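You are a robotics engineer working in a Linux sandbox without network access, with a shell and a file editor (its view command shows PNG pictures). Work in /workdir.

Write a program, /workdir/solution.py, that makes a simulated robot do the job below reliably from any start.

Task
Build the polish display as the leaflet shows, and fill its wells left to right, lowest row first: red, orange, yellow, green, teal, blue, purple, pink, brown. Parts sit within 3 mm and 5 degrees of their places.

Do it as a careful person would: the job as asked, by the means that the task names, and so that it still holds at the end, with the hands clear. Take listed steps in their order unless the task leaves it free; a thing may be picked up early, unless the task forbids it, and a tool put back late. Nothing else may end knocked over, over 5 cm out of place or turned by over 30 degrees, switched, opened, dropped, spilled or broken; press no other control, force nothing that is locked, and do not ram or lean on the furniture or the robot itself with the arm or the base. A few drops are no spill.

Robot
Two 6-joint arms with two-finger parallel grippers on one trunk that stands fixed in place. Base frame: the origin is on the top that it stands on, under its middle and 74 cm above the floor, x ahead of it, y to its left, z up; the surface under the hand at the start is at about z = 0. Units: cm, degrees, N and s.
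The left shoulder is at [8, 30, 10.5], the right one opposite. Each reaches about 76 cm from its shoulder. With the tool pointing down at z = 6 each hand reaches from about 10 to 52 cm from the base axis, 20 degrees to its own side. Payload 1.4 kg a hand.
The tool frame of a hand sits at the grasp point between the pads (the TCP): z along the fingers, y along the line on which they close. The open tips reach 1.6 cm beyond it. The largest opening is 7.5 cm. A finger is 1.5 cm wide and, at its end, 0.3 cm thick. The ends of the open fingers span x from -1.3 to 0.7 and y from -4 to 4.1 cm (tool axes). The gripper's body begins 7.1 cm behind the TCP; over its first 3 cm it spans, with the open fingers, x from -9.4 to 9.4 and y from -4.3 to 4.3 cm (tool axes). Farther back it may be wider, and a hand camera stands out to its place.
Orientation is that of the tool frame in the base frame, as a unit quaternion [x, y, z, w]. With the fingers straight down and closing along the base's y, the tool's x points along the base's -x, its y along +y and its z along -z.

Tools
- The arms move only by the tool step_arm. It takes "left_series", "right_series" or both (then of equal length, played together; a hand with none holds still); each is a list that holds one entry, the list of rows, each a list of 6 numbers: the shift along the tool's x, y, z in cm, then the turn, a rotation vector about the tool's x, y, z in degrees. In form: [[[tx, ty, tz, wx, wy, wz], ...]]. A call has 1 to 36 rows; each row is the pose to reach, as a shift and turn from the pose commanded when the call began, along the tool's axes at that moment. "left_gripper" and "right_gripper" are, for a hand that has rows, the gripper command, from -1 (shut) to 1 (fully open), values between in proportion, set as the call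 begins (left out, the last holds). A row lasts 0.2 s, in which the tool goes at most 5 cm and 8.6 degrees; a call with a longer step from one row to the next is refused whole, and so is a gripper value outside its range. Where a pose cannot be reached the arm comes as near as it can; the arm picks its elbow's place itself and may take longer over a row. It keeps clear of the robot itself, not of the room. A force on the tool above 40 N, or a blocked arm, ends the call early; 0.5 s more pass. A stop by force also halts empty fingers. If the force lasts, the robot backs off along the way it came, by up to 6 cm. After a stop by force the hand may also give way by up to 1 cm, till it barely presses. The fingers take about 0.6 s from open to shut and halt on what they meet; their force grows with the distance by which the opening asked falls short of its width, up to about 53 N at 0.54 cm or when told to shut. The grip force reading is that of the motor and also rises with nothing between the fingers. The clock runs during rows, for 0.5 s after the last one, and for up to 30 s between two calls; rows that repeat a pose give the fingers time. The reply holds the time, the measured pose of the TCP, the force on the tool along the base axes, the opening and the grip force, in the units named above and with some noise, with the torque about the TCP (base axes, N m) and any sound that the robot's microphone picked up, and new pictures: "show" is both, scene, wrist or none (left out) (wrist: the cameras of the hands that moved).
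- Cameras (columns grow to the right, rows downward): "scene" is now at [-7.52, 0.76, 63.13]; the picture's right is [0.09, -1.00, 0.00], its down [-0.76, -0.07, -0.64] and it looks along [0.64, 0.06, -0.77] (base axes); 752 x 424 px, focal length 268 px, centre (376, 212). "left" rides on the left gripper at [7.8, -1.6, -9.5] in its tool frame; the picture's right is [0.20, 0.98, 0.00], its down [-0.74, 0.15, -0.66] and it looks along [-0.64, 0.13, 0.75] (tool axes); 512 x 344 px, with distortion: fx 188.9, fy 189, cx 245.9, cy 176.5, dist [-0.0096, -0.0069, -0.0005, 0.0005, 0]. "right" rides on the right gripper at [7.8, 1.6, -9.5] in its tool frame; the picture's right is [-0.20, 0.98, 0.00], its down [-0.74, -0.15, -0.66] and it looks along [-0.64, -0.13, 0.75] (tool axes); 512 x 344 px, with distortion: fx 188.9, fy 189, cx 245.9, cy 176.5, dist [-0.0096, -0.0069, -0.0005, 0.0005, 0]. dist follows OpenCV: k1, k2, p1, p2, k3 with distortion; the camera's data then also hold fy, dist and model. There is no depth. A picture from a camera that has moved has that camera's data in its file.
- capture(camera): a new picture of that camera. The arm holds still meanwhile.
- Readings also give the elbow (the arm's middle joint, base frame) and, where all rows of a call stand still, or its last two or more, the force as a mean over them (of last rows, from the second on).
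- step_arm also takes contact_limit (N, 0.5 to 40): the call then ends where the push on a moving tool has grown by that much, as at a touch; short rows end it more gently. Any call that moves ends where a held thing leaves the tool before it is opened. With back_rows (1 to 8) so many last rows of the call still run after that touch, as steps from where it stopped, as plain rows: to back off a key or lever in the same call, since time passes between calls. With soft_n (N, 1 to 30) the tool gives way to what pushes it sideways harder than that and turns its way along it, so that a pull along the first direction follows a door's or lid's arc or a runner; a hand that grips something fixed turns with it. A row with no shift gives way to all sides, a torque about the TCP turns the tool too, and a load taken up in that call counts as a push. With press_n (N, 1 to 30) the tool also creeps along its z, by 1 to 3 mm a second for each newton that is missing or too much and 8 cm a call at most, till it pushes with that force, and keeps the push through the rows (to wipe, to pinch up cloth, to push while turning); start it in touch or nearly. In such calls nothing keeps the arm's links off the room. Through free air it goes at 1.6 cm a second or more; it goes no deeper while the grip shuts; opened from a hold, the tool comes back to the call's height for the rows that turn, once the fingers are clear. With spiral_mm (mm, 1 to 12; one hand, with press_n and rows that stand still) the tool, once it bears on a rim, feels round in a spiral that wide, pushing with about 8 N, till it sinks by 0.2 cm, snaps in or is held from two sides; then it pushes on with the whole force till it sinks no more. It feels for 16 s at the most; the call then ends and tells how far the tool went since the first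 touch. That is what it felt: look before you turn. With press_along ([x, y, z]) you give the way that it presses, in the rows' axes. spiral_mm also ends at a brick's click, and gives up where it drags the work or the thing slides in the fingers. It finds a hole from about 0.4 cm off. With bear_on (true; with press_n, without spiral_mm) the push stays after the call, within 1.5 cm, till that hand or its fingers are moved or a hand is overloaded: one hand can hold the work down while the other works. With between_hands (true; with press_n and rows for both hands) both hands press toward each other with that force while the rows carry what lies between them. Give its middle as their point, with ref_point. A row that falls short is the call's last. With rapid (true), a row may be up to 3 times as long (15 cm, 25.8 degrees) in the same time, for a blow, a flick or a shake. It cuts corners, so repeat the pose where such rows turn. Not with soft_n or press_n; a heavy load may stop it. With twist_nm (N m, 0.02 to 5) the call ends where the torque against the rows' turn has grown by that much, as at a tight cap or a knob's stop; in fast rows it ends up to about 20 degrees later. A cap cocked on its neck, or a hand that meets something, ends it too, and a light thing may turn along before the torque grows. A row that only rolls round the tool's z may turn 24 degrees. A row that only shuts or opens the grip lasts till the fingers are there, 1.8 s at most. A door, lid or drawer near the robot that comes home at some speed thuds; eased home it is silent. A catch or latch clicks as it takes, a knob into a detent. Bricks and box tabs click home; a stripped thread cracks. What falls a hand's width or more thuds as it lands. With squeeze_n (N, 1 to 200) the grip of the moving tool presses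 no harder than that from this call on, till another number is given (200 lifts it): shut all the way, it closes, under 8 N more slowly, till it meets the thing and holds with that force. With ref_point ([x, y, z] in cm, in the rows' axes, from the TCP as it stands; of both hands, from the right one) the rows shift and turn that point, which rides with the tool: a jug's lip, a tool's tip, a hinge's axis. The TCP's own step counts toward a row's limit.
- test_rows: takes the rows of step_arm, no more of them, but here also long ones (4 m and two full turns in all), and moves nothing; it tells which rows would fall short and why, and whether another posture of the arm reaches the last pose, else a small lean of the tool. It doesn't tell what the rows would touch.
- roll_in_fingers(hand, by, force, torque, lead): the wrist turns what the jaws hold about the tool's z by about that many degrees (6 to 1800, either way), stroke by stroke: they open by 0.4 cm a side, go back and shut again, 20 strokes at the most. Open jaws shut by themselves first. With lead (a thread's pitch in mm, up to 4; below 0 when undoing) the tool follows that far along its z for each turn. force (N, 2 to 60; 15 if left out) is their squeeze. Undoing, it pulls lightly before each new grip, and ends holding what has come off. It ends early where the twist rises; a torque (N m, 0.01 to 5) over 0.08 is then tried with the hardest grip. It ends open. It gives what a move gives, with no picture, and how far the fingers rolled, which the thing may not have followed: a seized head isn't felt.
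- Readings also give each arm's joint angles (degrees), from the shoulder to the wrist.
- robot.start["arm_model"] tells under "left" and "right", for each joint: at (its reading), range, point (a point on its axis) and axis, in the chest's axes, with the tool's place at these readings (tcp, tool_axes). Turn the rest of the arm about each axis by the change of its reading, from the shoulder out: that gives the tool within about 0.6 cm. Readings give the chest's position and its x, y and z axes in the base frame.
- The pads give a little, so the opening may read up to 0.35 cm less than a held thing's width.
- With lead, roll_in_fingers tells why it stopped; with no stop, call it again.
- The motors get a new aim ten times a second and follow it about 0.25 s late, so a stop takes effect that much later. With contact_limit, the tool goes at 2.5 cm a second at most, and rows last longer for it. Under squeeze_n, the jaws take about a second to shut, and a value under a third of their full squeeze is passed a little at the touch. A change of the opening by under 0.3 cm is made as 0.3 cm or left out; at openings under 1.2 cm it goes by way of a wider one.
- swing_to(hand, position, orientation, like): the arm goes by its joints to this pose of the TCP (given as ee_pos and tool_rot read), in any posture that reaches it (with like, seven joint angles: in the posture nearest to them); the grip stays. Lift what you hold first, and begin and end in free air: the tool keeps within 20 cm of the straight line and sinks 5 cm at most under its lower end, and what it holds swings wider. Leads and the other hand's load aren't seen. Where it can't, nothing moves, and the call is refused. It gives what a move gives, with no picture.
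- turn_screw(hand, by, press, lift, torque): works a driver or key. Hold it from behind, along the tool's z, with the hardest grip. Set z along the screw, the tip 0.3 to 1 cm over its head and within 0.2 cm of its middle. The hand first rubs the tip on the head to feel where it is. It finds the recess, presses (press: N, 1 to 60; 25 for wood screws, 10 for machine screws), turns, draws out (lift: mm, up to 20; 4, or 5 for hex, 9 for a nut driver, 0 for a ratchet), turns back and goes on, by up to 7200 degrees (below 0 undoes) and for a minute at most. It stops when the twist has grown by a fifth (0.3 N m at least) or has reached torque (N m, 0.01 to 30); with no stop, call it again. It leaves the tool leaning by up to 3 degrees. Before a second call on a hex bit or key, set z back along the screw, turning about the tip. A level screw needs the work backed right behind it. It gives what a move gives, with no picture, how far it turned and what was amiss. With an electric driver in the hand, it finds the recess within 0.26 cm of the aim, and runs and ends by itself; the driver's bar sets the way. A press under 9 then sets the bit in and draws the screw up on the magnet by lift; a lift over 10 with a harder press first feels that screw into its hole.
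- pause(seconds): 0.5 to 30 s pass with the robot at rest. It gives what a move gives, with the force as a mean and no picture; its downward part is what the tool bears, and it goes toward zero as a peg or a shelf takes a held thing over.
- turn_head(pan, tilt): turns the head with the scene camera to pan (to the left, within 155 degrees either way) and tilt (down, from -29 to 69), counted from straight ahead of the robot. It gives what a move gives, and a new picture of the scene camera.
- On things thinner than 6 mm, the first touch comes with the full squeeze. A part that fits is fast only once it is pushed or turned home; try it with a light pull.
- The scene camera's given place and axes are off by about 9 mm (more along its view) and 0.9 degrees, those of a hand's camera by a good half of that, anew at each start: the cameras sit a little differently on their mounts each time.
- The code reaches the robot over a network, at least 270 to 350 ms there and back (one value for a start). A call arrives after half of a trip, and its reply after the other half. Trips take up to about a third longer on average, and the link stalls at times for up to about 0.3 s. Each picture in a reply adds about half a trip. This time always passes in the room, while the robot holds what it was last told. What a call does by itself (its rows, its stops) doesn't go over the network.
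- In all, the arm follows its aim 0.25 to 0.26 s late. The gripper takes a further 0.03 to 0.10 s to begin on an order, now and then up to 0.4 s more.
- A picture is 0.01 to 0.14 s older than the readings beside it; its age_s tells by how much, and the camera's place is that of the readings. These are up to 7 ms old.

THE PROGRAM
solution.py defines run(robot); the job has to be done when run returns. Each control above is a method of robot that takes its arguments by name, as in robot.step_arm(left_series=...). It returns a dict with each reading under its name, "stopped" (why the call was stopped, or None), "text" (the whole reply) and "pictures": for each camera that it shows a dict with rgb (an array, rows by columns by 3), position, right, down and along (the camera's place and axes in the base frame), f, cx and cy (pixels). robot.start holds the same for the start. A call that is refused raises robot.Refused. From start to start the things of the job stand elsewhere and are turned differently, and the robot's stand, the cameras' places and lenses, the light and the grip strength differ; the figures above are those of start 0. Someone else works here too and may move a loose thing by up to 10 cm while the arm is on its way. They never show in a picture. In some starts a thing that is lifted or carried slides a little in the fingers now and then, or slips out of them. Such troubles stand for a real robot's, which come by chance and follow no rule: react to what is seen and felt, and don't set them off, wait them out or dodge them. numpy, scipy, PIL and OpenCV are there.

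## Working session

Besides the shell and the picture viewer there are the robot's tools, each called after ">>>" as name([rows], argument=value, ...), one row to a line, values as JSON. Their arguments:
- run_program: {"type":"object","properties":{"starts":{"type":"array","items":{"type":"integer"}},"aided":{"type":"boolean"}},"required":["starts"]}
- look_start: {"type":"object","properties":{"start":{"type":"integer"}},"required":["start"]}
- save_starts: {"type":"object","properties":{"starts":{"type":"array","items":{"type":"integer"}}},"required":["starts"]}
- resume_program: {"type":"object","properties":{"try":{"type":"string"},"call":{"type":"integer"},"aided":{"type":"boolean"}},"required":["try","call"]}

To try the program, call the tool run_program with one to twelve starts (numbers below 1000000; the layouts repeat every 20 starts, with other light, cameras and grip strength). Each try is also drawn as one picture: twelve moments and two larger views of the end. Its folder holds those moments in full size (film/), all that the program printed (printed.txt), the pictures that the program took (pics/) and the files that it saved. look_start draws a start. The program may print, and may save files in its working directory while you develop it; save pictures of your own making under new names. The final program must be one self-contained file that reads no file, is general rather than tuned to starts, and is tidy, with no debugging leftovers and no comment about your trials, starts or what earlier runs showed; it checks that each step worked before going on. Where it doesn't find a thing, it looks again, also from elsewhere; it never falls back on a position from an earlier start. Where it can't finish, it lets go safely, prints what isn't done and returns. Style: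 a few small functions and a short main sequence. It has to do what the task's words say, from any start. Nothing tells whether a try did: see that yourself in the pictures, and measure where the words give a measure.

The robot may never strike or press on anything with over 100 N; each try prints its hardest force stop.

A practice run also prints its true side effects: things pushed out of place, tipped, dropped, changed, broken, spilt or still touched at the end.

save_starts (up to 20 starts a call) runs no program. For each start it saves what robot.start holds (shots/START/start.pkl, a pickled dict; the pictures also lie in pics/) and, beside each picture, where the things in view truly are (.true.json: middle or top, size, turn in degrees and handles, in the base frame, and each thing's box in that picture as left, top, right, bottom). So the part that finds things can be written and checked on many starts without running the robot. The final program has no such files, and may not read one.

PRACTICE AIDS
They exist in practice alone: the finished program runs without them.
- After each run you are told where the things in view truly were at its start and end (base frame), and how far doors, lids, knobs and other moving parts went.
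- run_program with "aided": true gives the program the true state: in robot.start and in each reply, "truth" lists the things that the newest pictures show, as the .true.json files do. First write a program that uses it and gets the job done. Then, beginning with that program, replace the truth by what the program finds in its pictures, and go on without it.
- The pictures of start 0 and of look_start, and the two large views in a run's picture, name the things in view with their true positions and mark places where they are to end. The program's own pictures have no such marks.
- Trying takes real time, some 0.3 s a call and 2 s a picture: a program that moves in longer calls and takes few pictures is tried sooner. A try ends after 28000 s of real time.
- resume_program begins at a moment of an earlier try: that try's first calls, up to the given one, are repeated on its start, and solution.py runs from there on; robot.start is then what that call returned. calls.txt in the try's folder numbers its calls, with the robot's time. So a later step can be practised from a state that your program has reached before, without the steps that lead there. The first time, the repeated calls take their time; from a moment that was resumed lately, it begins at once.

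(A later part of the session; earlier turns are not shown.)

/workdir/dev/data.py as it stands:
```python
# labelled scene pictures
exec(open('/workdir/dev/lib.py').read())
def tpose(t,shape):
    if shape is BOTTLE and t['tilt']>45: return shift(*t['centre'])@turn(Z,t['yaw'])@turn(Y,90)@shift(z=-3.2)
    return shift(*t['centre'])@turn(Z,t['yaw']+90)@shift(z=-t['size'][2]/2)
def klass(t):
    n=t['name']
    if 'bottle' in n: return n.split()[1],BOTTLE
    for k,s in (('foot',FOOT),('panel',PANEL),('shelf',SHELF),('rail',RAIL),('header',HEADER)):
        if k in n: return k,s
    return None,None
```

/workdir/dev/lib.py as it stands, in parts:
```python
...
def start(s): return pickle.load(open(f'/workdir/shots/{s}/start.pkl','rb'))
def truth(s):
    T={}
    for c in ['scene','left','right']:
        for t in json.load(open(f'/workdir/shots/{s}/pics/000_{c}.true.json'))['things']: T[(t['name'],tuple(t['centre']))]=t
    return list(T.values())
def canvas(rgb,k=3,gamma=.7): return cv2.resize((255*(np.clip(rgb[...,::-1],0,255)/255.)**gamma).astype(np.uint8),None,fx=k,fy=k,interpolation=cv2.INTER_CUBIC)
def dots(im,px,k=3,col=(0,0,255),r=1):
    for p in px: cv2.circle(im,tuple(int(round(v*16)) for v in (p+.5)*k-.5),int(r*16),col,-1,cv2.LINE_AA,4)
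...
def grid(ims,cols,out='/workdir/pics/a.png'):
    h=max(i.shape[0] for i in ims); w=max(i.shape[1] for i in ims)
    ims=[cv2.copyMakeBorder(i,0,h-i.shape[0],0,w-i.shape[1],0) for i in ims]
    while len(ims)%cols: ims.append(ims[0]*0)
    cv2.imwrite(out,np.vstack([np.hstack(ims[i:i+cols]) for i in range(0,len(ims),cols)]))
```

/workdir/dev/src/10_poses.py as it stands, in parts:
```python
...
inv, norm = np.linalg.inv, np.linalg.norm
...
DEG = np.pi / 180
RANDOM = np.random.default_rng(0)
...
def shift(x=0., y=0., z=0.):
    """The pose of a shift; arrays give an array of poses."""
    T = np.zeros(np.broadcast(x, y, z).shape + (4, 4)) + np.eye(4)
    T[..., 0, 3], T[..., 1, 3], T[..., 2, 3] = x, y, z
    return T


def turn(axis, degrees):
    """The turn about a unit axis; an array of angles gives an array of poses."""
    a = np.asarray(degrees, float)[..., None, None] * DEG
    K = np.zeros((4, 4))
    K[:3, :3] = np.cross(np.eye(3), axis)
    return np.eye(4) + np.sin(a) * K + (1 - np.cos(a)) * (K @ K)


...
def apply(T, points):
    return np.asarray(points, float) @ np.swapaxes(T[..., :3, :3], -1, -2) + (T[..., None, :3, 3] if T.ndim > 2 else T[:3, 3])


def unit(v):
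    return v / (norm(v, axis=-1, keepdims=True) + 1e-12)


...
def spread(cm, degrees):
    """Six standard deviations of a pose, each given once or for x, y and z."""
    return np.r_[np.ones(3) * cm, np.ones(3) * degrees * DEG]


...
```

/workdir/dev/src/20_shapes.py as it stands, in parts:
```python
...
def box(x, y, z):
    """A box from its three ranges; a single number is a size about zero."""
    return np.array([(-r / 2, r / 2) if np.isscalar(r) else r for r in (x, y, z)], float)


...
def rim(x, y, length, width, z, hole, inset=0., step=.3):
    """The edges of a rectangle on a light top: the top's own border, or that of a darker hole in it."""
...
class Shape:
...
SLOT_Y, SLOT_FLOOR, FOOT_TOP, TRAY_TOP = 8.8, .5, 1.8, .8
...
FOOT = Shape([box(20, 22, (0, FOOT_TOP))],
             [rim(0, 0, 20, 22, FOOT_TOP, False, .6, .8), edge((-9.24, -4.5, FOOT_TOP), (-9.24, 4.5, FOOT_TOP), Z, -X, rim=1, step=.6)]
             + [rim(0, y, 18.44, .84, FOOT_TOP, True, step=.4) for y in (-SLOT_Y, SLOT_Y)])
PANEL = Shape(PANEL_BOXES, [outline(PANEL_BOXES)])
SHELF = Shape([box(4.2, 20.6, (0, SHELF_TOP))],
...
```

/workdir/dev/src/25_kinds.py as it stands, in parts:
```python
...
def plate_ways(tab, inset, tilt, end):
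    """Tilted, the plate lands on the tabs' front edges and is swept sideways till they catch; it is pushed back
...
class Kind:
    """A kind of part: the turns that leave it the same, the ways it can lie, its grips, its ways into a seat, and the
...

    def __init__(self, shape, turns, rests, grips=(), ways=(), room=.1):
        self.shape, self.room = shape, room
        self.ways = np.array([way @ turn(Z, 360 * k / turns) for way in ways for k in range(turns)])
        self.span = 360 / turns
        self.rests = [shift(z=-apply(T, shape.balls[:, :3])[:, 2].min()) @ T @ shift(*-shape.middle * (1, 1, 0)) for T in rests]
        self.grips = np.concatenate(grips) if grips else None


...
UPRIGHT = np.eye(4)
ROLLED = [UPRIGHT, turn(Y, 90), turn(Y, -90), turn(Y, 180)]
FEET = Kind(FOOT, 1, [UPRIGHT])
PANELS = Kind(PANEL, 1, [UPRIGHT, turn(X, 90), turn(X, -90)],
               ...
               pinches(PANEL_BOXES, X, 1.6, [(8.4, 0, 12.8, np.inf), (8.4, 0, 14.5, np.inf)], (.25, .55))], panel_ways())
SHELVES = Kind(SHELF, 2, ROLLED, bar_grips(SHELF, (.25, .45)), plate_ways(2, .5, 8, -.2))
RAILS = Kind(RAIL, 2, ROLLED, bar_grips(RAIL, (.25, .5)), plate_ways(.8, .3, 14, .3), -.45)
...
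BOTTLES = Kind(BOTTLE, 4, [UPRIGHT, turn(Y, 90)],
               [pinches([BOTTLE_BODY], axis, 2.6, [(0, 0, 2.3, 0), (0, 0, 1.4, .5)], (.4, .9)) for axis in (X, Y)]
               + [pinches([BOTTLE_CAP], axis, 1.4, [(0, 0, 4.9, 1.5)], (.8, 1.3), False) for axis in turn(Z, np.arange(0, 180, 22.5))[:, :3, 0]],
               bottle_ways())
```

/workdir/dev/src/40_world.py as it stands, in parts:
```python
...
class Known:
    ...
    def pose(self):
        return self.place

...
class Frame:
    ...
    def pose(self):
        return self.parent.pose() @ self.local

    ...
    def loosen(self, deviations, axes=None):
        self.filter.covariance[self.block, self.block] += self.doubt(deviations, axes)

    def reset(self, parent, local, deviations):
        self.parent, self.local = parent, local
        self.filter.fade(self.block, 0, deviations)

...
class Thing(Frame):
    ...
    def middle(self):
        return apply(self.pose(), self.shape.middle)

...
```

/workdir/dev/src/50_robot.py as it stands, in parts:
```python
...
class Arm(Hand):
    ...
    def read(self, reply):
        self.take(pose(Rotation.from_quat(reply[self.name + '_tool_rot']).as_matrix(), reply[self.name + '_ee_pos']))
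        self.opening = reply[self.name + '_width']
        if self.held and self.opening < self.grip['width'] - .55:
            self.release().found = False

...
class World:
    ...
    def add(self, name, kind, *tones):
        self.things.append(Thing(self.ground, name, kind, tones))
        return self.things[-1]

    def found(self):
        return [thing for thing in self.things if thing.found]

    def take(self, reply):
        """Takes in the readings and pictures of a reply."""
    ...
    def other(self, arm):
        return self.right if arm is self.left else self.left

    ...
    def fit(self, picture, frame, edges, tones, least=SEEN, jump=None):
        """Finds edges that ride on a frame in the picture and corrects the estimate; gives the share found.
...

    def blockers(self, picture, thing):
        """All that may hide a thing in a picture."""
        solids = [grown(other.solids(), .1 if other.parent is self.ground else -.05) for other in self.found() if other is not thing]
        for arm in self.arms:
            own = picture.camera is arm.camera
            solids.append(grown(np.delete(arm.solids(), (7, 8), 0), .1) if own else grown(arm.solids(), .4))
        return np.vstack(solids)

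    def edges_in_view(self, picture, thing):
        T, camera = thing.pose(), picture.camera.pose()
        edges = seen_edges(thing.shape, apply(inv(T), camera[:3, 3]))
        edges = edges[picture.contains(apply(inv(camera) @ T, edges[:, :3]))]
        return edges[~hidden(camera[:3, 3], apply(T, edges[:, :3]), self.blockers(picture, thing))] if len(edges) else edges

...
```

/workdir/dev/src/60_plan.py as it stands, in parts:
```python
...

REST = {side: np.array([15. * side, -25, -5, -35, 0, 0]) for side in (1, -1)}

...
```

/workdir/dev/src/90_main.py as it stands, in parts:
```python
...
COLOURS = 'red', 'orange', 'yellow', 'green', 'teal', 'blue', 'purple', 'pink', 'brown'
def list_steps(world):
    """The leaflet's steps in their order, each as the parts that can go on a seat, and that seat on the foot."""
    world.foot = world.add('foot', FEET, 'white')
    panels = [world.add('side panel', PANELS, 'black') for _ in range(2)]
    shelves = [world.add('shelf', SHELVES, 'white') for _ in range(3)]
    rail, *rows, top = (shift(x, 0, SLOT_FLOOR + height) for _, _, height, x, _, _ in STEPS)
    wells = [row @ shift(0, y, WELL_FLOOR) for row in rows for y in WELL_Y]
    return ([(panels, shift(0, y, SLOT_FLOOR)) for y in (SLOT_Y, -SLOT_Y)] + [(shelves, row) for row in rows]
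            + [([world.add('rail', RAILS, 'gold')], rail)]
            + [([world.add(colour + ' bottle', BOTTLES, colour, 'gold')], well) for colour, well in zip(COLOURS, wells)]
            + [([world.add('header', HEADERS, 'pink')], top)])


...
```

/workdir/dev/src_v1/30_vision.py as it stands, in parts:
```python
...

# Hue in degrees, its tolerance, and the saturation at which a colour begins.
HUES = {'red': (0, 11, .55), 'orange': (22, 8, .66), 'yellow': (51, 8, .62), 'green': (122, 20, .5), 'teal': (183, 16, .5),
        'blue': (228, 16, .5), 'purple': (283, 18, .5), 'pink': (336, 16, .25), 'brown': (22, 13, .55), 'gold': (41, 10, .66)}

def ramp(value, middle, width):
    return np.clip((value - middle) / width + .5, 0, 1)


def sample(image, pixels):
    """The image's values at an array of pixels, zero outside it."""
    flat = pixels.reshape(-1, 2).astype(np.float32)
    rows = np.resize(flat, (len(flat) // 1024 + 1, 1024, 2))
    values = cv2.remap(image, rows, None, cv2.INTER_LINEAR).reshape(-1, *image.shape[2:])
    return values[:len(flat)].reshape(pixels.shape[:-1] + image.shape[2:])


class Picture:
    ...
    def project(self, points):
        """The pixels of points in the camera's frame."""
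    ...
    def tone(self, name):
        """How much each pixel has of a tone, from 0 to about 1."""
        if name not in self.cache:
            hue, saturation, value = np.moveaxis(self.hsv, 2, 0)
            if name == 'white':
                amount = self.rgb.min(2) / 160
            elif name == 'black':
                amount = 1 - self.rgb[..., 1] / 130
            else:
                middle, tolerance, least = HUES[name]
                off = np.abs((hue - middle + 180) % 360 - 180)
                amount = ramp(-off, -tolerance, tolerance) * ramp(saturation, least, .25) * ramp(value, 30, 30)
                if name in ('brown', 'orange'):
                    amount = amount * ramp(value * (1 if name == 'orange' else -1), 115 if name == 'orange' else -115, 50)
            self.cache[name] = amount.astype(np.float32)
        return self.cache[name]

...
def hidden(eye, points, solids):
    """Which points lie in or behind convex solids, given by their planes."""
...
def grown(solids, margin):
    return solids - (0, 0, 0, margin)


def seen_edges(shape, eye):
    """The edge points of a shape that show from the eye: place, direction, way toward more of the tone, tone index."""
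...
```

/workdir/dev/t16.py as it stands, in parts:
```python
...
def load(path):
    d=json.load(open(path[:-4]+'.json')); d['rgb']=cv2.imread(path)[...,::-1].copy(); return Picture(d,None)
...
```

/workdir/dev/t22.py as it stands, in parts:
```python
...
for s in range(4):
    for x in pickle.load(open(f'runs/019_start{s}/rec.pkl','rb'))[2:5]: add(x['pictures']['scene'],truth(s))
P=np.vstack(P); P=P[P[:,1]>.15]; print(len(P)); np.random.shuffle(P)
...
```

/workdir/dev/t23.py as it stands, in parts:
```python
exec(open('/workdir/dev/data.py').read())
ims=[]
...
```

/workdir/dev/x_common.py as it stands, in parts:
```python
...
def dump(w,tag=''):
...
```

View /workdir/pics/a.png

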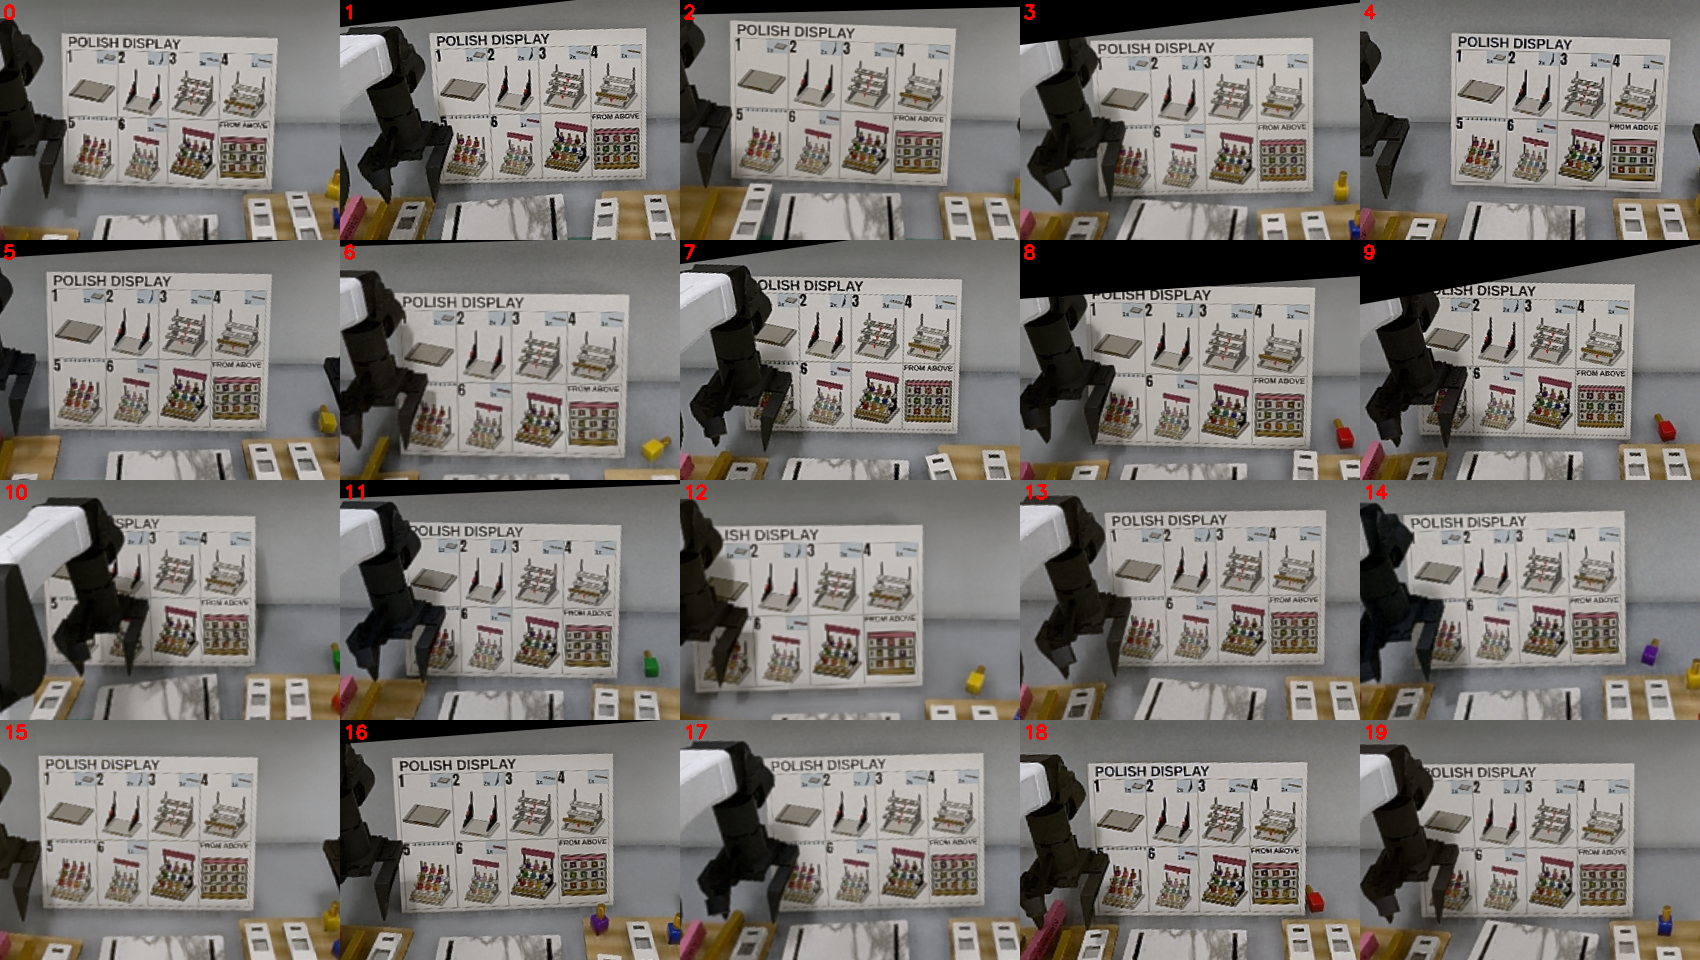

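```bash
cd /workdir && python3 - <<'EOF'
import re
p='dev/src/30_vision.py'; s=open(p).read()
a=s.index('# Hue in degrees'); b=s.index('def ramp')
s=s[:a]+'''# The hues, saturations and values between which a colour fades in and, where four are given, out again.
STRONG, LIT = (.3, .65), (15, 50)
TONES = {'red': ((-14, -4, 6, 24), (.5, .85), (60, 110)), 'orange': ((10, 22, 28, 35), (.5, .85), (75, 130)),
         'yellow': ((44, 48.5, 55, 70), (.45, .8), (70, 130)), 'green': ((50, 100, 130, 150), STRONG, LIT),
         'teal': ((155, 175, 192, 210), STRONG, LIT), 'blue': ((200, 218, 236, 262), STRONG, LIT),
         'purple': ((245, 268, 290, 330), STRONG, LIT), 'pink': ((-45, -30, -16, 22), (.1, .33), (110, 165)),
         'brown': ((5, 16, 27, 37), STRONG, (15, 40, 95, 130)), 'gold': ((37, 43, 48, 54), (.4, .8), (30, 80)),
         'rose': ((-40, -26, -6, 24), (.15, .4), LIT)}


'''+s[b:]
a=s.index("                middle, tolerance, least = HUES[name]"); b=s.index("            self.cache[name] = amount")
s=s[:a]+'''                first = TONES[name][0][0]
                amount = np.prod([np.interp(channel, knots, (0, 1, 1, 0)[:len(knots)])
                                  for channel, knots in zip(((hue - first) % 360 + first, saturation, value), TONES[name])], axis=0)
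'''+s[b:]
open(p,'w').write(s)
p='dev/src/90_main.py'; s=open(p).read()
s=s.replace("HEADERS, 'pink')","HEADERS, 'rose')"); open(p,'w').write(s)
EOF
cat > dev/t24.py <<'EOF'
exec(open('/workdir/dev/data.py').read())
s=int(sys.argv[1]); d=pickle.load(open(f'runs/019_start{s}/rec.pkl','rb'))[3]['pictures']['scene']; p=Picture(d,None)
c=(slice(120,340),slice(110,570))
ims=[canvas(p.rgb[c],1.2,1)]
for n in ['white','black','gold','rose','red','orange','yellow','pink','brown','green','teal']:
    im=canvas(np.dstack([p.tone(n)[c]*220]*3),1.2,1); cv2.putText(im,n,(3,18),0,.6,(0,0,255),2); ims.append(im)
grid(ims,3)
EOF
python3 dev/t24.py 2
```

```text
(no output)
```

View /workdir/pics/a.png

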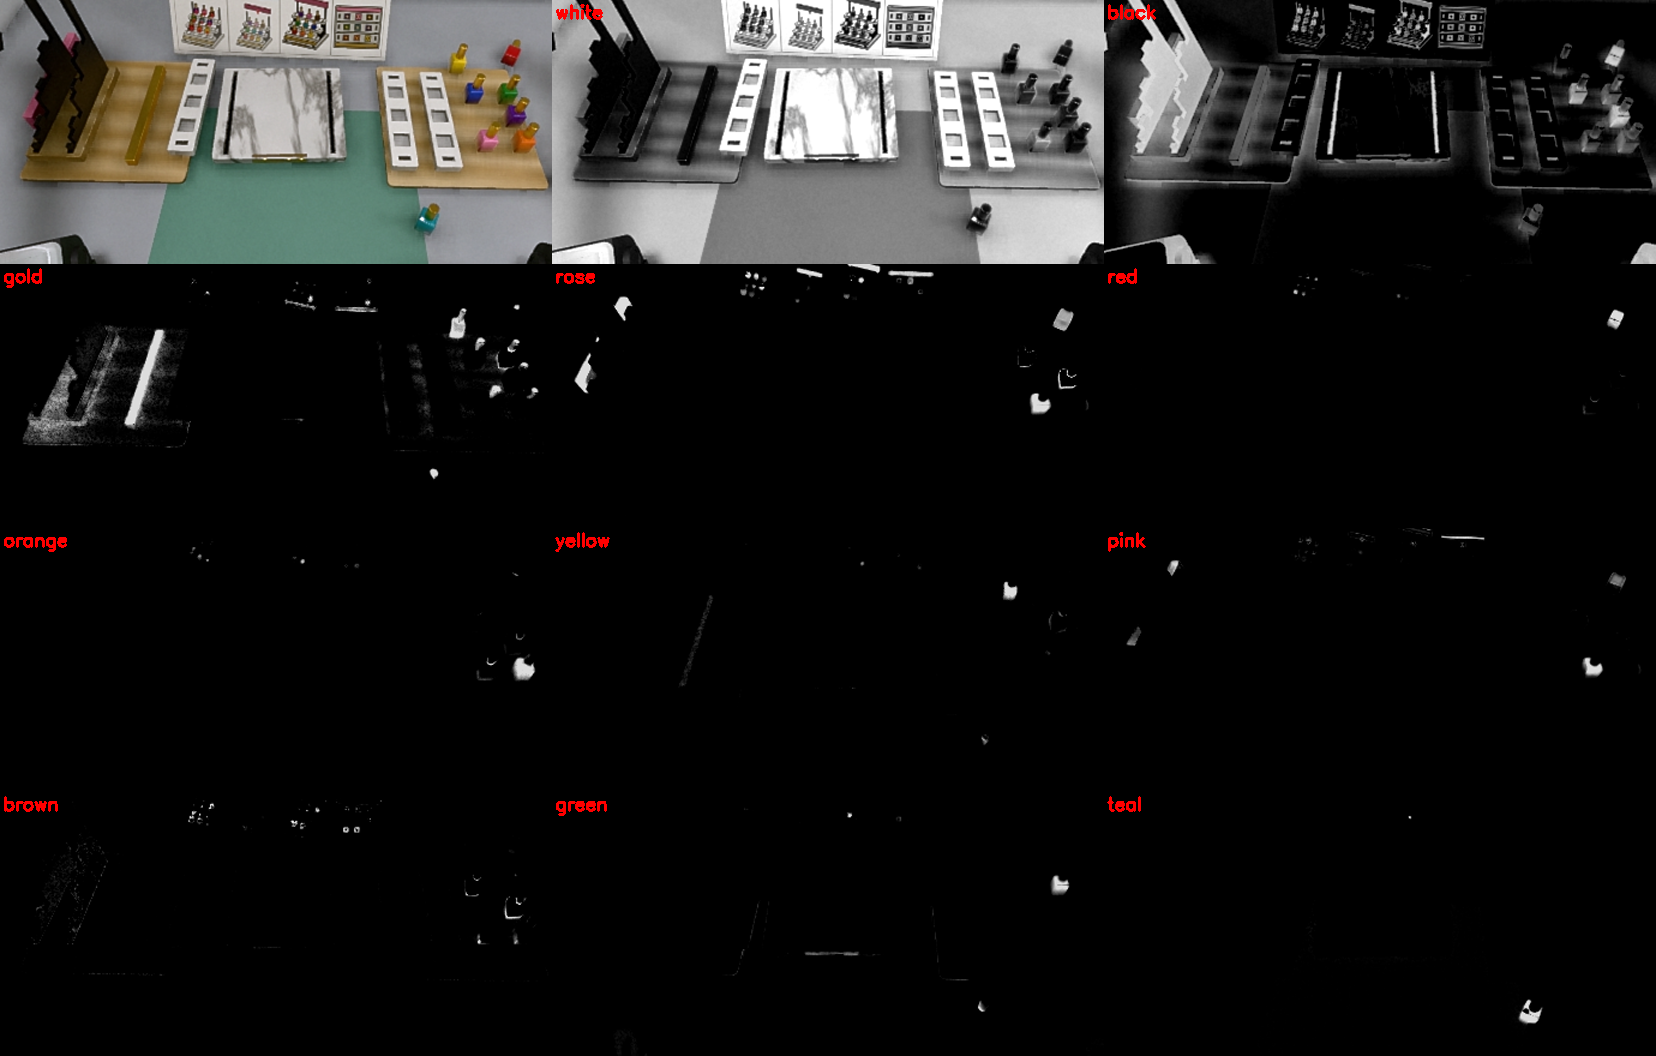

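```bash
cd /workdir && cat > dev/src/80_search.py <<'EOF'
# ---------------------------------------------------------------- finding the parts

TABLE = box((0, 70), (-62, 76), 0)


def contrast(picture, images, poses, edges, reach):
    """For each pose of a shape, how clearly its tones end at its edges, from -1 to 1."""
    poses = (inv(picture.camera.pose()) @ poses).astype(np.float32)
    eyes = -np.einsum('nji,nj->ni', poses[:, :3, :3], poses[:, :3, 3])
    place, face1, face2, radius, tone, is_rim = edges[:, :3], edges[:, 6:9], edges[:, 9:12], edges[:, 12:13], edges[:, 13], edges[:, 14:]
    facing1, facing2 = (eyes @ face.T - (place * face).sum(1) for face in (face1, face2))
    shows = np.where(is_rim.T, facing1 > 0, facing1 * facing2 < 0)
    out = np.where(is_rim, face2, .75 * (face1 + face2))
    inner, outer = (picture.project(apply(poses, place + (radius + s * reach) * out)) for s in (-1, 1))
    steps = np.choose(tone.astype(int), [sample(image, inner) - sample(image, outer) for image in images])
    return (np.tanh(3 * np.nan_to_num(steps)) * shows).sum(1) / (shows.sum(1) - .6 * (np.isnan(steps) & shows).sum(1) + 1)


def likely_poses(world, picture, thing):
    """The few poses on the table at which a thing matches a picture best, with their contrast."""
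    camera, rests, edges = picture.camera.pose(), np.array(thing.kind.rests), thing.shape.edges
    pixels = np.stack(np.meshgrid(*(np.arange(1., n, 4) for n in picture.size)), -1)
    rays = unit(picture.rays(pixels)) @ camera[:3, :3].T
    ends = camera[:3, 3] + rays * (camera[2, 3] / np.maximum(-rays[:, 2:], .1))
    taken = [grown(t.solids(), .3) for t in world.found() if t.kind is LEAFLETS or t.tones == thing.tones]
    covered = hidden(camera[:3, 3], ends, np.vstack(taken + [world.blockers(picture, things=())])).reshape(pixels.shape[:2])
    mask = cv2.resize(np.where(covered, np.nan, 0).astype(np.float32), tuple(picture.size), interpolation=cv2.INTER_NEAREST)
    images = [cv2.GaussianBlur(picture.tone(tone), (0, 0), .8) + mask for tone in thing.tones]

    def poses_of(guesses):
        return shift(guesses[:, 0], guesses[:, 1], thing.kind.floor) @ turn(Z, guesses[:, 2]) @ rests[guesses[:, 3].astype(int)]

    guesses = RANDOM.uniform((*TABLE[:2, 0], 0, 0), (*TABLE[:2, 1], 360, len(rests)), (400000, 4))
    cores = poses_of(guesses) @ np.r_[thing.shape.balls[:, :3].mean(0), 1]
    near_tone = cv2.dilate(np.nan_to_num(images[0]), np.ones((7, 7)))
    guesses = guesses[sample(near_tone, picture.project(apply(inv(camera), cores[:, :3]))) > thing.kind.least_tone]
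    if not len(guesses):
        return []
    guesses = guesses[np.argsort(-contrast(picture, images, poses_of(guesses), edges[RANDOM.permutation(len(edges))[:50]], .7))]
    scatter = np.array([1, 1, 1 / norm(np.ptp(thing.shape.bounds, axis=1)[:2] / 2) / DEG, 0])
    for keep, reach, count in ((150, .6, 80), (60, .5, 150), (25, .4, 250), (25, .3, 250)):
        tries = guesses[:keep, None] + RANDOM.normal(size=(40, 4)) * scatter * reach * np.linspace(0, 1.5, 40)[:, None]
        scores = contrast(picture, images, poses_of(tries.reshape(-1, 4)), edges[RANDOM.permutation(len(edges))[:count]], reach).reshape(-1, 40)
        order = np.argsort(-scores.max(1))
        guesses, scores = tries[order, scores.argmax(1)[order]], scores.max(1)[order]
    return list(zip(poses_of(guesses), scores))[:1]


def detect(world, picture, thing):
    """Looks for a thing all over a picture, and takes it into the estimate if it is there."""
    for T, score in likely_poses(world, picture, thing):
        thing.reset(world.ground, T, spread(0, (1.5, 4, 1.5)))
        thing.loosen(spread((3, 3, thing.kind.floor + .05), (0, 0, 6)), shift(*thing.middle()))
        edges = world.edges_in_view(picture, thing)
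        thing.score = score, len(edges) >= 15 and world.fit(picture, thing, edges, thing.tones, 2)
        thing.found = score > .4
EOF
python3 - <<'EOF'
p='/workdir/dev/src/50_robot.py'; s=open(p).read()
s=s.replace('''    def blockers(self, picture, thing):
        """All that may hide a thing in a picture."""
        solids = [grown(other.solids(), .1 if other.parent is self.ground else -.05) for other in self.found() if other is not thing]
''','''    def blockers(self, picture, things):
        """The solids of the arms and of some things, as they hide what lies behind them in a picture."""
        solids = [grown(thing.solids(), .1 if thing.parent is self.ground else -.05) for thing in things]
''')
s=s.replace("        return edges[~hidden(camera[:3, 3], apply(T, edges[:, :3]), self.blockers(picture, thing))] if len(edges) else edges","        blockers = self.blockers(picture, [other for other in self.found() if other is not thing])\n        return edges[~hidden(camera[:3, 3], apply(T, edges[:, :3]), blockers)] if len(edges) else edges")
open(p,'w').write(s)
p='/workdir/dev/src/25_kinds.py'; s=open(p).read()
s=s.replace("room=.1):\n        self.shape, self.room = shape, room","room=.1, floor=TRAY_TOP / 2, least_tone=.5):\n        self.shape, self.room, self.floor, self.least_tone = shape, room, floor, least_tone")
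s=s.replace("FEET = Kind(FOOT, 1, [UPRIGHT])","LEAFLETS = Kind(LEAFLET, 1, [turn(Y, -60)], floor=0, least_tone=.85)\nFEET = Kind(FOOT, 1, [UPRIGHT], floor=0, least_tone=.85)")
s=s.replace("plate_ways(2, .5, 8, -.2))","plate_ways(2, .5, 8, -.2), least_tone=.85)")
open(p,'w').write(s)
p='/workdir/dev/src/20_shapes.py'; s=open(p).read()
s=s.replace("PANEL = Shape(","LEAFLET = Shape([box(30, 43, (-.4, 0))], [rim(0, 0, 30, 43, 0, False, .6, 1.)])\nPANEL = Shape(")
open(p,'w').write(s)
p='/workdir/dev/src/90_main.py'; s=open(p).read()
s=s.replace("    world.foot = world.add(","    world.add('leaflet', LEAFLETS, 'white')\n    world.foot = world.add(")
open(p,'w').write(s)
EOF
cat > dev/t25.py <<'EOF'
exec(open('/workdir/dev/data.py').read())
class R: pass
def world_of(s,k=3):
    rec=pickle.load(open(f'runs/019_start{s}/rec.pkl','rb')); r=R(); r.start=rec[0]; w=World(r); list_steps(w); w.take(rec[k]); return w
def draw(w,p,k=2):
    im=canvas(p.rgb,k,.9)
    for t in w.things:
        if hasattr(t,'score'):
            e=seen_edges(t.shape,apply(inv(t.pose()),p.camera.pose()[:3,3])); dots(im,p.project(apply(inv(p.camera.pose())@t.pose(),e[:,:3])),k,(0,0,255) if t.found else (255,0,255),.7)
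    return im
if __name__=='__main__':
  ims=[]
  for s in map(int,sys.argv[1:]):
    w=world_of(s); p=w.pictures[w.head]; out=[]; T0=time.time()
    for t in w.things:
        t0=time.time(); detect(w,p,t)
        if hasattr(t,'score'): out.append('%s %.2f/%.2f %.1fs'%(t.name[:6],*t.score,time.time()-t0))
    print(s,'; '.join(out)); ims.append(draw(w,p)[40:700,180:1220])
  grid(ims,2)
EOF
python3 dev/t25.py 0 1 2 3
```

```text
0 leafle 0.49/0.88 1.1s; foot 0.76/0.92 0.7s; side p 0.78/0.83 1.0s; side p 0.33/0.25 0.8s; shelf 0.80/1.00 0.5s; shelf 0.75/1.00 0.4s; shelf 0.75/1.00 0.6s; rail 0.79/0.97 0.5s; red bo 0.40/0.58 0.4s; orange 0.58/0.57 0.4s; yellow 0.52/0.71 0.5s; green  0.66/0.89 0.4s; teal b 0.64/0.63 0.4s; blue b 0.48/0.51 0.4s; purple 0.71/0.87 0.4s; pink b 0.40/0.45 0.6s; brown  0.74/0.77 0.5s; header 0.96/0.96 0.5s
1 leafle 0.59/0.89 2.9s; foot 0.88/0.95 1.6s; side p 0.83/0.88 0.7s; side p 0.50/0.61 0.7s; shelf 0.92/1.00 1.8s; shelf 0.89/1.00 1.3s; shelf 0.79/0.98 1.6s; rail 0.58/0.52 0.6s; red bo 0.78/0.87 0.4s; orange 0.79/0.80 0.5s; yellow 0.61/0.55 0.4s; green  0.89/0.90 0.4s; teal b 0.69/0.64 0.4s; blue b 0.60/0.58 0.4s; purple 0.54/0.55 0.5s; pink b 0.62/0.51 0.4s; brown  0.68/0.68 0.4s; header 0.98/0.99 0.4s
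2 leafle 0.37/0.70 2.5s; foot 0.34/0.82 1.8s; side p 0.67/0.83 0.7s; side p 0.56/0.66 0.7s; shelf 0.74/0.99 1.8s; shelf 0.71/0.99 1.8s; shelf 0.61/0.98 1.5s; rail 0.87/0.86 0.5s; red bo 0.78/0.90 0.5s; orange 0.74/0.76 0.4s; yellow 0.71/0.84 0.4s; green  0.70/0.87 0.4s; teal b 0.76/0.69 0.4s; blue b 0.65/0.78 0.4s; purple 0.53/0.53 0.4s; pink b 0.70/0.58 0.4s; brown  0.83/0.74 0.4s; header 0.37/0.37 0.5s
3 leafle 0.67/0.92 2.9s; foot 0.90/0.98 1.8s; side p 0.37/0.63 0.7s; side p 0.38/0.42 0.6s; shelf 0.90/1.00 1.5s; shelf 0.90/1.00 1.4s; shelf 0.88/1.00 1.7s; rail 0.72/0.18 0.5s; red bo 0.50/0.55 0.4s; orange 0.75/0.74 0.4s; yellow 0.66/0.92 0.4s; green  0.77/0.91 0.4s; teal b 0.68/0.65 0.4s; blue b 0.53/0.62 0.4s; purple 0.88/0.79 0.4s; pink b 0.67/0.55 0.4s; brown  0.61/0.77 0.4s; header 0.98/1.00 0.4s
```

View /workdir/pics/a.png

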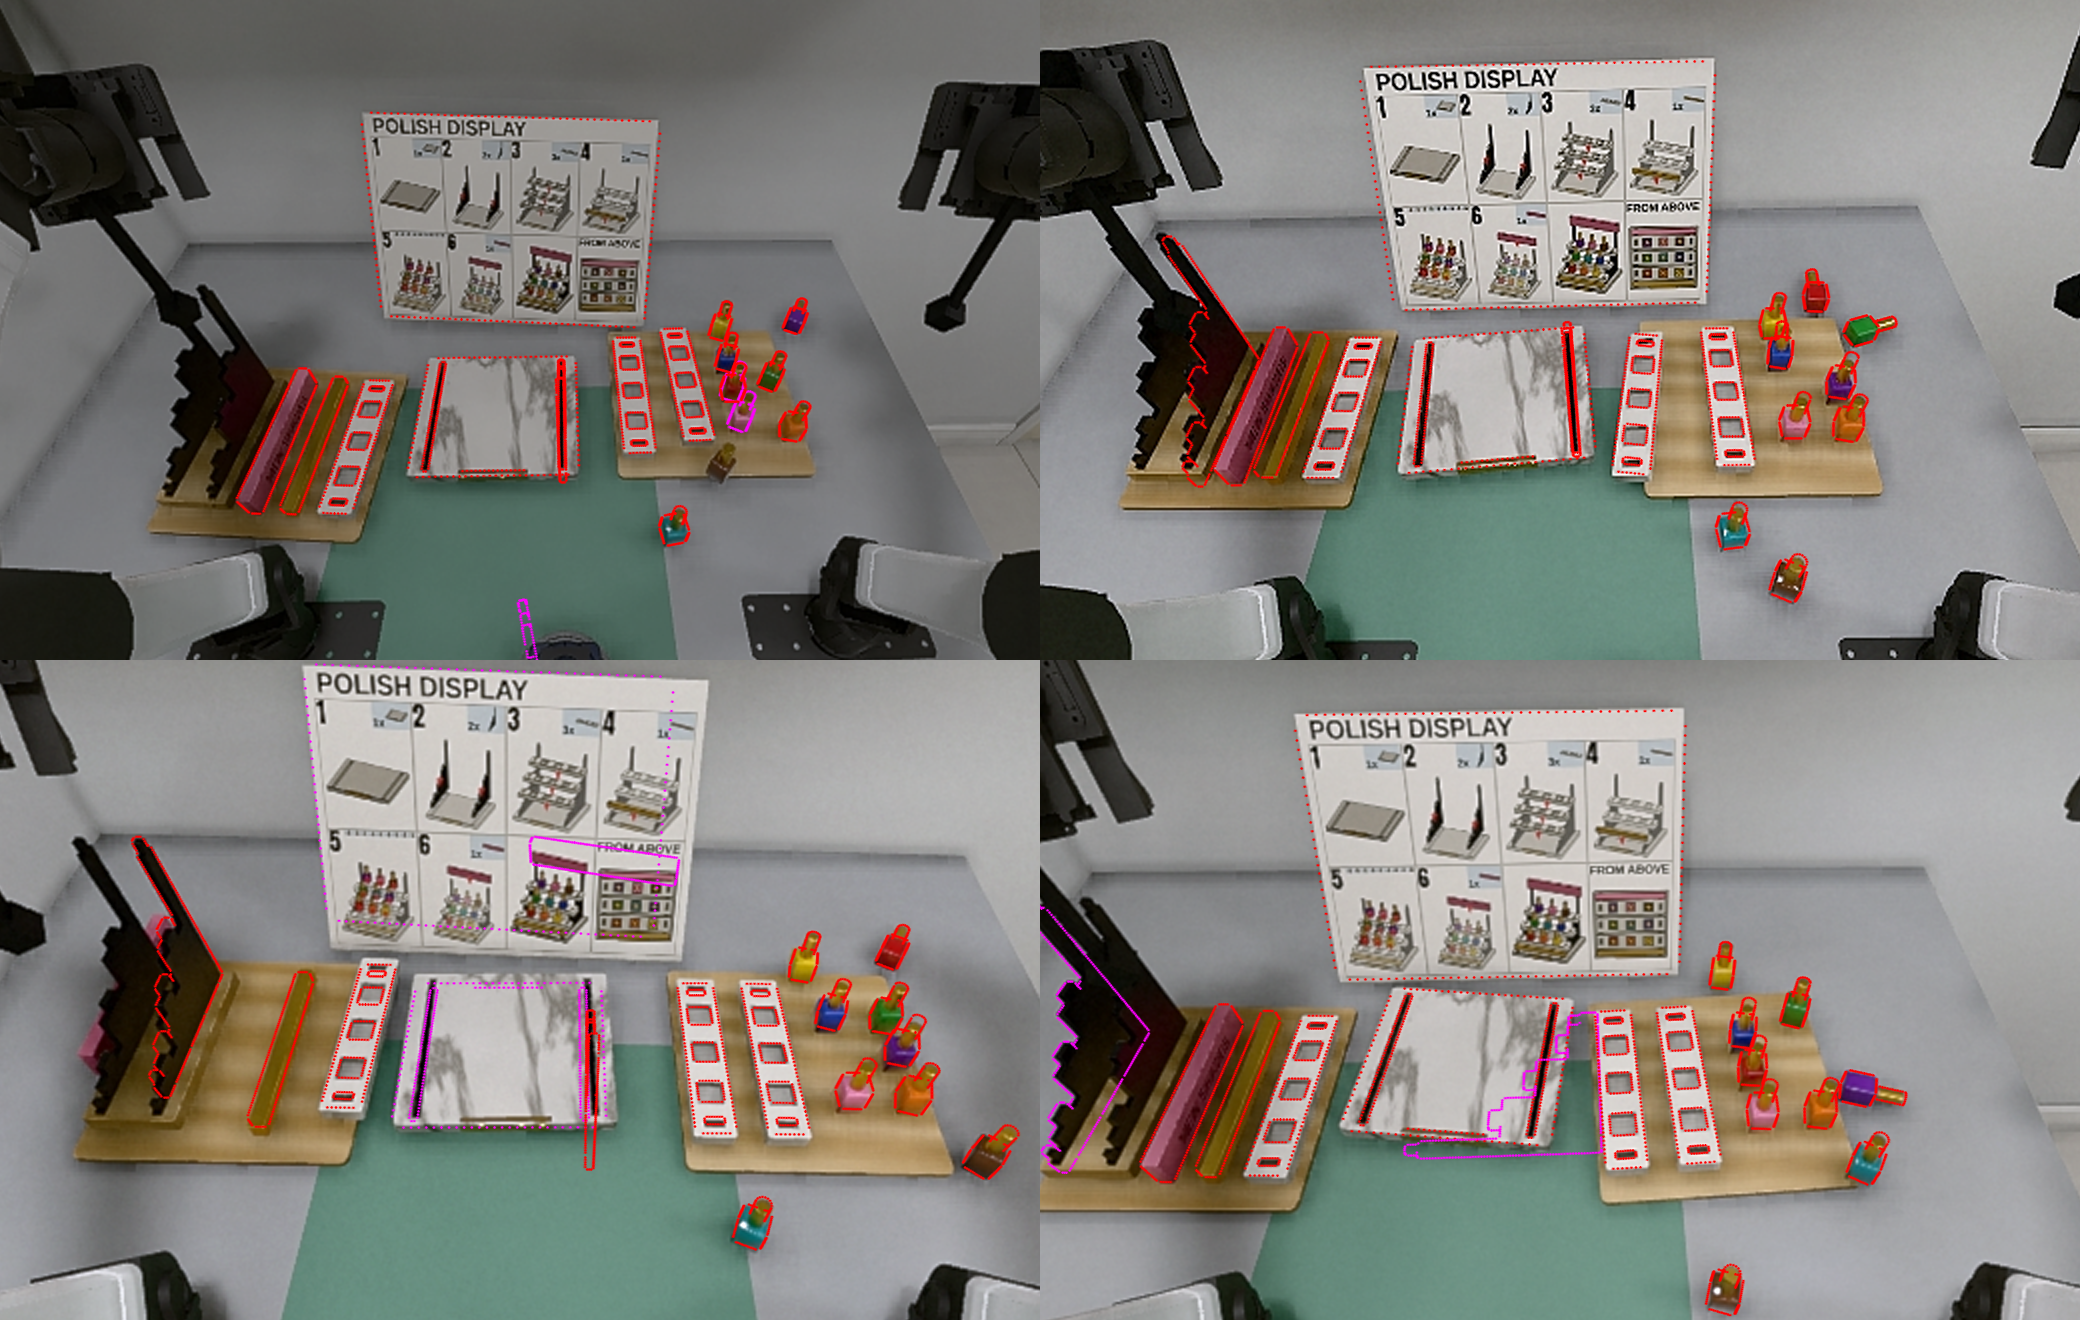

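```bash
cd /workdir && python3 - <<'EOF'
p='/workdir/dev/src/25_kinds.py'; s=open(p).read()
s=s.replace("room=.1, floor=TRAY_TOP / 2, least_tone=.5):\n        self.shape, self.room, self.floor, self.least_tone = shape, room, floor, least_tone","room=.1):\n        self.shape, self.room, self.loose = shape, room, bool(grips)")
s=s.replace(", floor=0, least_tone=.85)",")").replace(", least_tone=.85)",")")
open(p,'w').write(s)
p='/workdir/dev/src/60_plan.py'; s=open(p).read()
s=s.replace("[15. * side, -25, -5, -35, 0, 0]","[20. * side, -25, -15, -35, 0, 0]")
open(p,'w').write(s)
p='/workdir/dev/src/80_search.py'; s=open(p).read()
a=s.index('def likely_poses')
s=s[:a]+'''def unexplained(world, picture, thing):
    """The picture in a thing's tones, with NaN where the robot or a known thing could be taken for it."""
    camera = picture.camera.pose()
    pixels = np.stack(np.meshgrid(*(np.arange(1., n, 3) for n in picture.size)), -1)
    rays = unit(picture.rays(pixels)) @ camera[:3, :3].T
    ends = camera[:3, 3] + rays * (camera[2, 3] / np.maximum(-rays[:, 2:], .1))
    alike = [t for t in world.found() if t.kind is LEAFLETS or t.tones[0] in TONES or thing.tones[0] not in TONES]
    covered = hidden(camera[:3, 3], ends, grown(world.blockers(picture, alike), .1)).reshape(pixels.shape[:2])
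    mask = cv2.resize(np.where(covered, np.nan, 0).astype(np.float32), tuple(picture.size), interpolation=cv2.INTER_NEAREST)
    return [cv2.GaussianBlur(picture.tone(tone), (0, 0), .8) + mask for tone in thing.tones]


def likeliest_pose(picture, images, kind, least_tone):
    """The pose on the table at which a kind of part matches a picture best, and its contrast."""
    rests, edges = np.array(kind.rests), kind.shape.edges
    floor, yaw = (TRAY_TOP / 2, 180) if kind.loose else (0, 25)

    def poses(guesses):
        return shift(guesses[:, 0], guesses[:, 1], floor) @ turn(Z, guesses[:, 2]) @ rests[guesses[:, 3].astype(int)]

    def scores(guesses, reach, count):
        return contrast(picture, images, poses(guesses), edges[RANDOM.permutation(len(edges))[:count]], reach)

    guesses = RANDOM.uniform((*TABLE[:2, 0], -yaw, 0), (*TABLE[:2, 1], yaw, len(rests)), (800000 if kind.loose else 150000, 4))
    cores = (inv(picture.camera.pose()) @ poses(guesses) @ np.r_[kind.shape.balls[:, :3].mean(0), 1])[:, :3]
    guesses = guesses[sample(cv2.dilate(np.nan_to_num(images[0]), np.ones((7, 7))), picture.project(cores)) > least_tone]
    if not len(guesses):
        return np.eye(4), 0
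    guesses = guesses[np.argsort(-scores(guesses, .7, 50))]
    scatter = np.linspace(0, 1.5, 40)[:, None] * (1, 1, 2 / norm(np.ptp(kind.shape.bounds[:2], axis=1)) / DEG, 0)
    for keep, reach, count in ((250, .7, 80), (100, .6, 150), (40, .5, 250), (20, .4, 300), (10, .35, 400)):
        tries = guesses[:keep, None] + RANDOM.normal(size=(40, 4)) * scatter * reach
        score = scores(tries.reshape(-1, 4), reach, count).reshape(-1, 40)
        order = np.argsort(-score.max(1))
        guesses = tries[order, score.argmax(1)[order]]
    return poses(guesses)[0], score.max()


def detect(world, picture, thing):
    """Looks for a thing all over a picture, and takes it into the estimate if it is there."""
    T, score = likeliest_pose(picture, unexplained(world, picture, thing), thing.kind, .85 if thing.tones[0] == 'white' else .5)
    thing.reset(world.ground, T, spread(0, (1.5, 4, 1.5) if thing.kind.loose else .2))
    thing.loosen(spread((3, 3, .45 if thing.kind.loose else .05), (0, 0, 6)), shift(*thing.middle()))
    edges = world.edges_in_view(picture, thing)
    thing.score = score, len(edges) >= 15 and world.fit(picture, thing, edges, thing.tones, 2)
    thing.found = score > .35
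'''
open(p,'w').write(s)
EOF
cat > dev/t26.py <<'EOF'
__name__='x'; exec(open('/workdir/dev/t25.py').read())
# true and false scores on saved scene pictures
res=[]
def job(s,k):
    if k is None: r=R(); r.start=start(s); w=World(r); list_steps(w)
    else: w=world_of(s,k)
    p=w.pictures[w.head]; TT=truth(s)
    order=sorted(w.things,key=lambda t:t.kind is BOTTLES)
    for n in ('rail','header')+tuple(c+' bottle' for c in COLOURS)+('shelf','side panel'):
        t=[t for t in w.things if t.name==n][0]; order.append(w.add(n,t.kind,*t.tones))
    for i,t in enumerate(order):
        detect(w,p,t); key={'side panel':'panel'}.get(t.name,t.name.split()[0])
        c=[x for x in TT if klass(x)[0]==key]; d=min([norm(t.middle()-x['centre']) for x in c],default=-1)
        up=np.degrees(np.arccos(t.pose()[2,2]))
        tilt=min(c,key=lambda x:norm(t.middle()-x['centre']))['tilt'] if c else up
        res.append((s,k,t.name,i>=18,t.score[0],float(t.score[1]),d,abs(up-tilt)))
        if i>=18: t.found=False
    cv2.imwrite(f'pics/det_{s}_{k}.jpg',draw(w,p))
J=[(s,k) for s in range(4) for k in (2,3,4)]+[(s,None) for s in range(4,20)]
for j in J[int(sys.argv[1])::2]: job(*j)
pickle.dump(res,open(f'/tmp/res{sys.argv[1]}.pkl','wb'))
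EOF
cat > dev/t27.py <<'EOF'
import pickle,numpy as np
R=pickle.load(open('/tmp/res0.pkl','rb'))+pickle.load(open('/tmp/res1.pkl','rb'))
for n in dict.fromkeys(r[2] for r in R):
    rr=[r for r in R if r[2]==n]; ok=lambda r:not r[3] and r[6]<4 and r[7]<30
    T=sorted(r[4] for r in rr if ok(r)); F=sorted(((r[4],r[5],r[0],r[1],r[3]) for r in rr if not ok(r)),reverse=True)
    print(n[:8],len(T),'true',np.round(np.percentile(T,[0,10,25,50]),2),'false',' '.join('%.2f/%.2f(%s,%s%s)'%(*f[:4],'x'*f[4]) for f in F[:5]))
EOF
export OMP_NUM_THREADS=1 OPENBLAS_NUM_THREADS=1; (python3 dev/t26.py 0 & python3 dev/t26.py 1; wait); python3 dev/t27.py
```

```text
bash:  3731 Killed                     python3 dev/t26.py 1
Traceback (most recent call last):
  File "/workdir/dev/t27.py", line 2, in <module>
    R=pickle.load(open('/tmp/res0.pkl','rb'))+pickle.load(open('/tmp/res1.pkl','rb'))
                                                          ~~~~^^^^^^^^^^^^^^^^^^^^^^
FileNotFoundError: [Errno 2] No such file or directory: '/tmp/res1.pkl'
```

```bash
cd /workdir && free -m | head -2; cat /sys/fs/cgroup/memory.max 2>/dev/null; python3 - <<'EOF'
p='/workdir/dev/src/80_search.py'; s=open(p).read()
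a=s.index("    guesses = RANDOM.uniform((*TABLE"); b=s.index("    scatter =")
s=s[:a]+'''    near_tone, core, batches = cv2.dilate(np.nan_to_num(images[0]), np.ones((7, 7))), kind.shape.balls[:, :3].mean(0), []
    for _ in range(40 if kind.loose else 8):
        guesses = RANDOM.uniform((*TABLE[:2, 0], -yaw, 0), (*TABLE[:2, 1], yaw, len(rests)), (20000, 4))
        cores = apply(inv(picture.camera.pose()), apply(poses(guesses), core[None])[:, 0])
        guesses = guesses[sample(near_tone, picture.project(cores)) > least_tone]
        batches += [guesses[np.argsort(-scores(guesses, .7, 40))[:8 if kind.loose else 40]]] if len(guesses) else []
    if not batches:
        return np.eye(4), 0
    guesses = np.vstack(batches)
'''+s[b:]
s=s.replace("((250, .7, 80),","((320, .7, 60),")
open(p,'w').write(s)
EOF
export OMP_NUM_THREADS=1 OPENBLAS_NUM_THREADS=1; time (python3 dev/t26.py 0 & python3 dev/t26.py 1; wait); python3 dev/t27.py
```

```text
               total        used        free      shared  buff/cache   available
Mem:            3984         327        3618          13         257        3656bash:  3758 Killed                     python3 dev/t26.py 1

real	4m59.055s
user	9m1.727s
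sys	0m19.692s
Traceback (most recent call last):
  File "/workdir/dev/t27.py", line 2, in <module>
    R=pickle.load(open('/tmp/res0.pkl','rb'))+pickle.load(open('/tmp/res1.pkl','rb'))
                                                          ~~~~^^^^^^^^^^^^^^^^^^^^^^
FileNotFoundError: [Errno 2] No such file or directory: '/tmp/res1.pkl'
```

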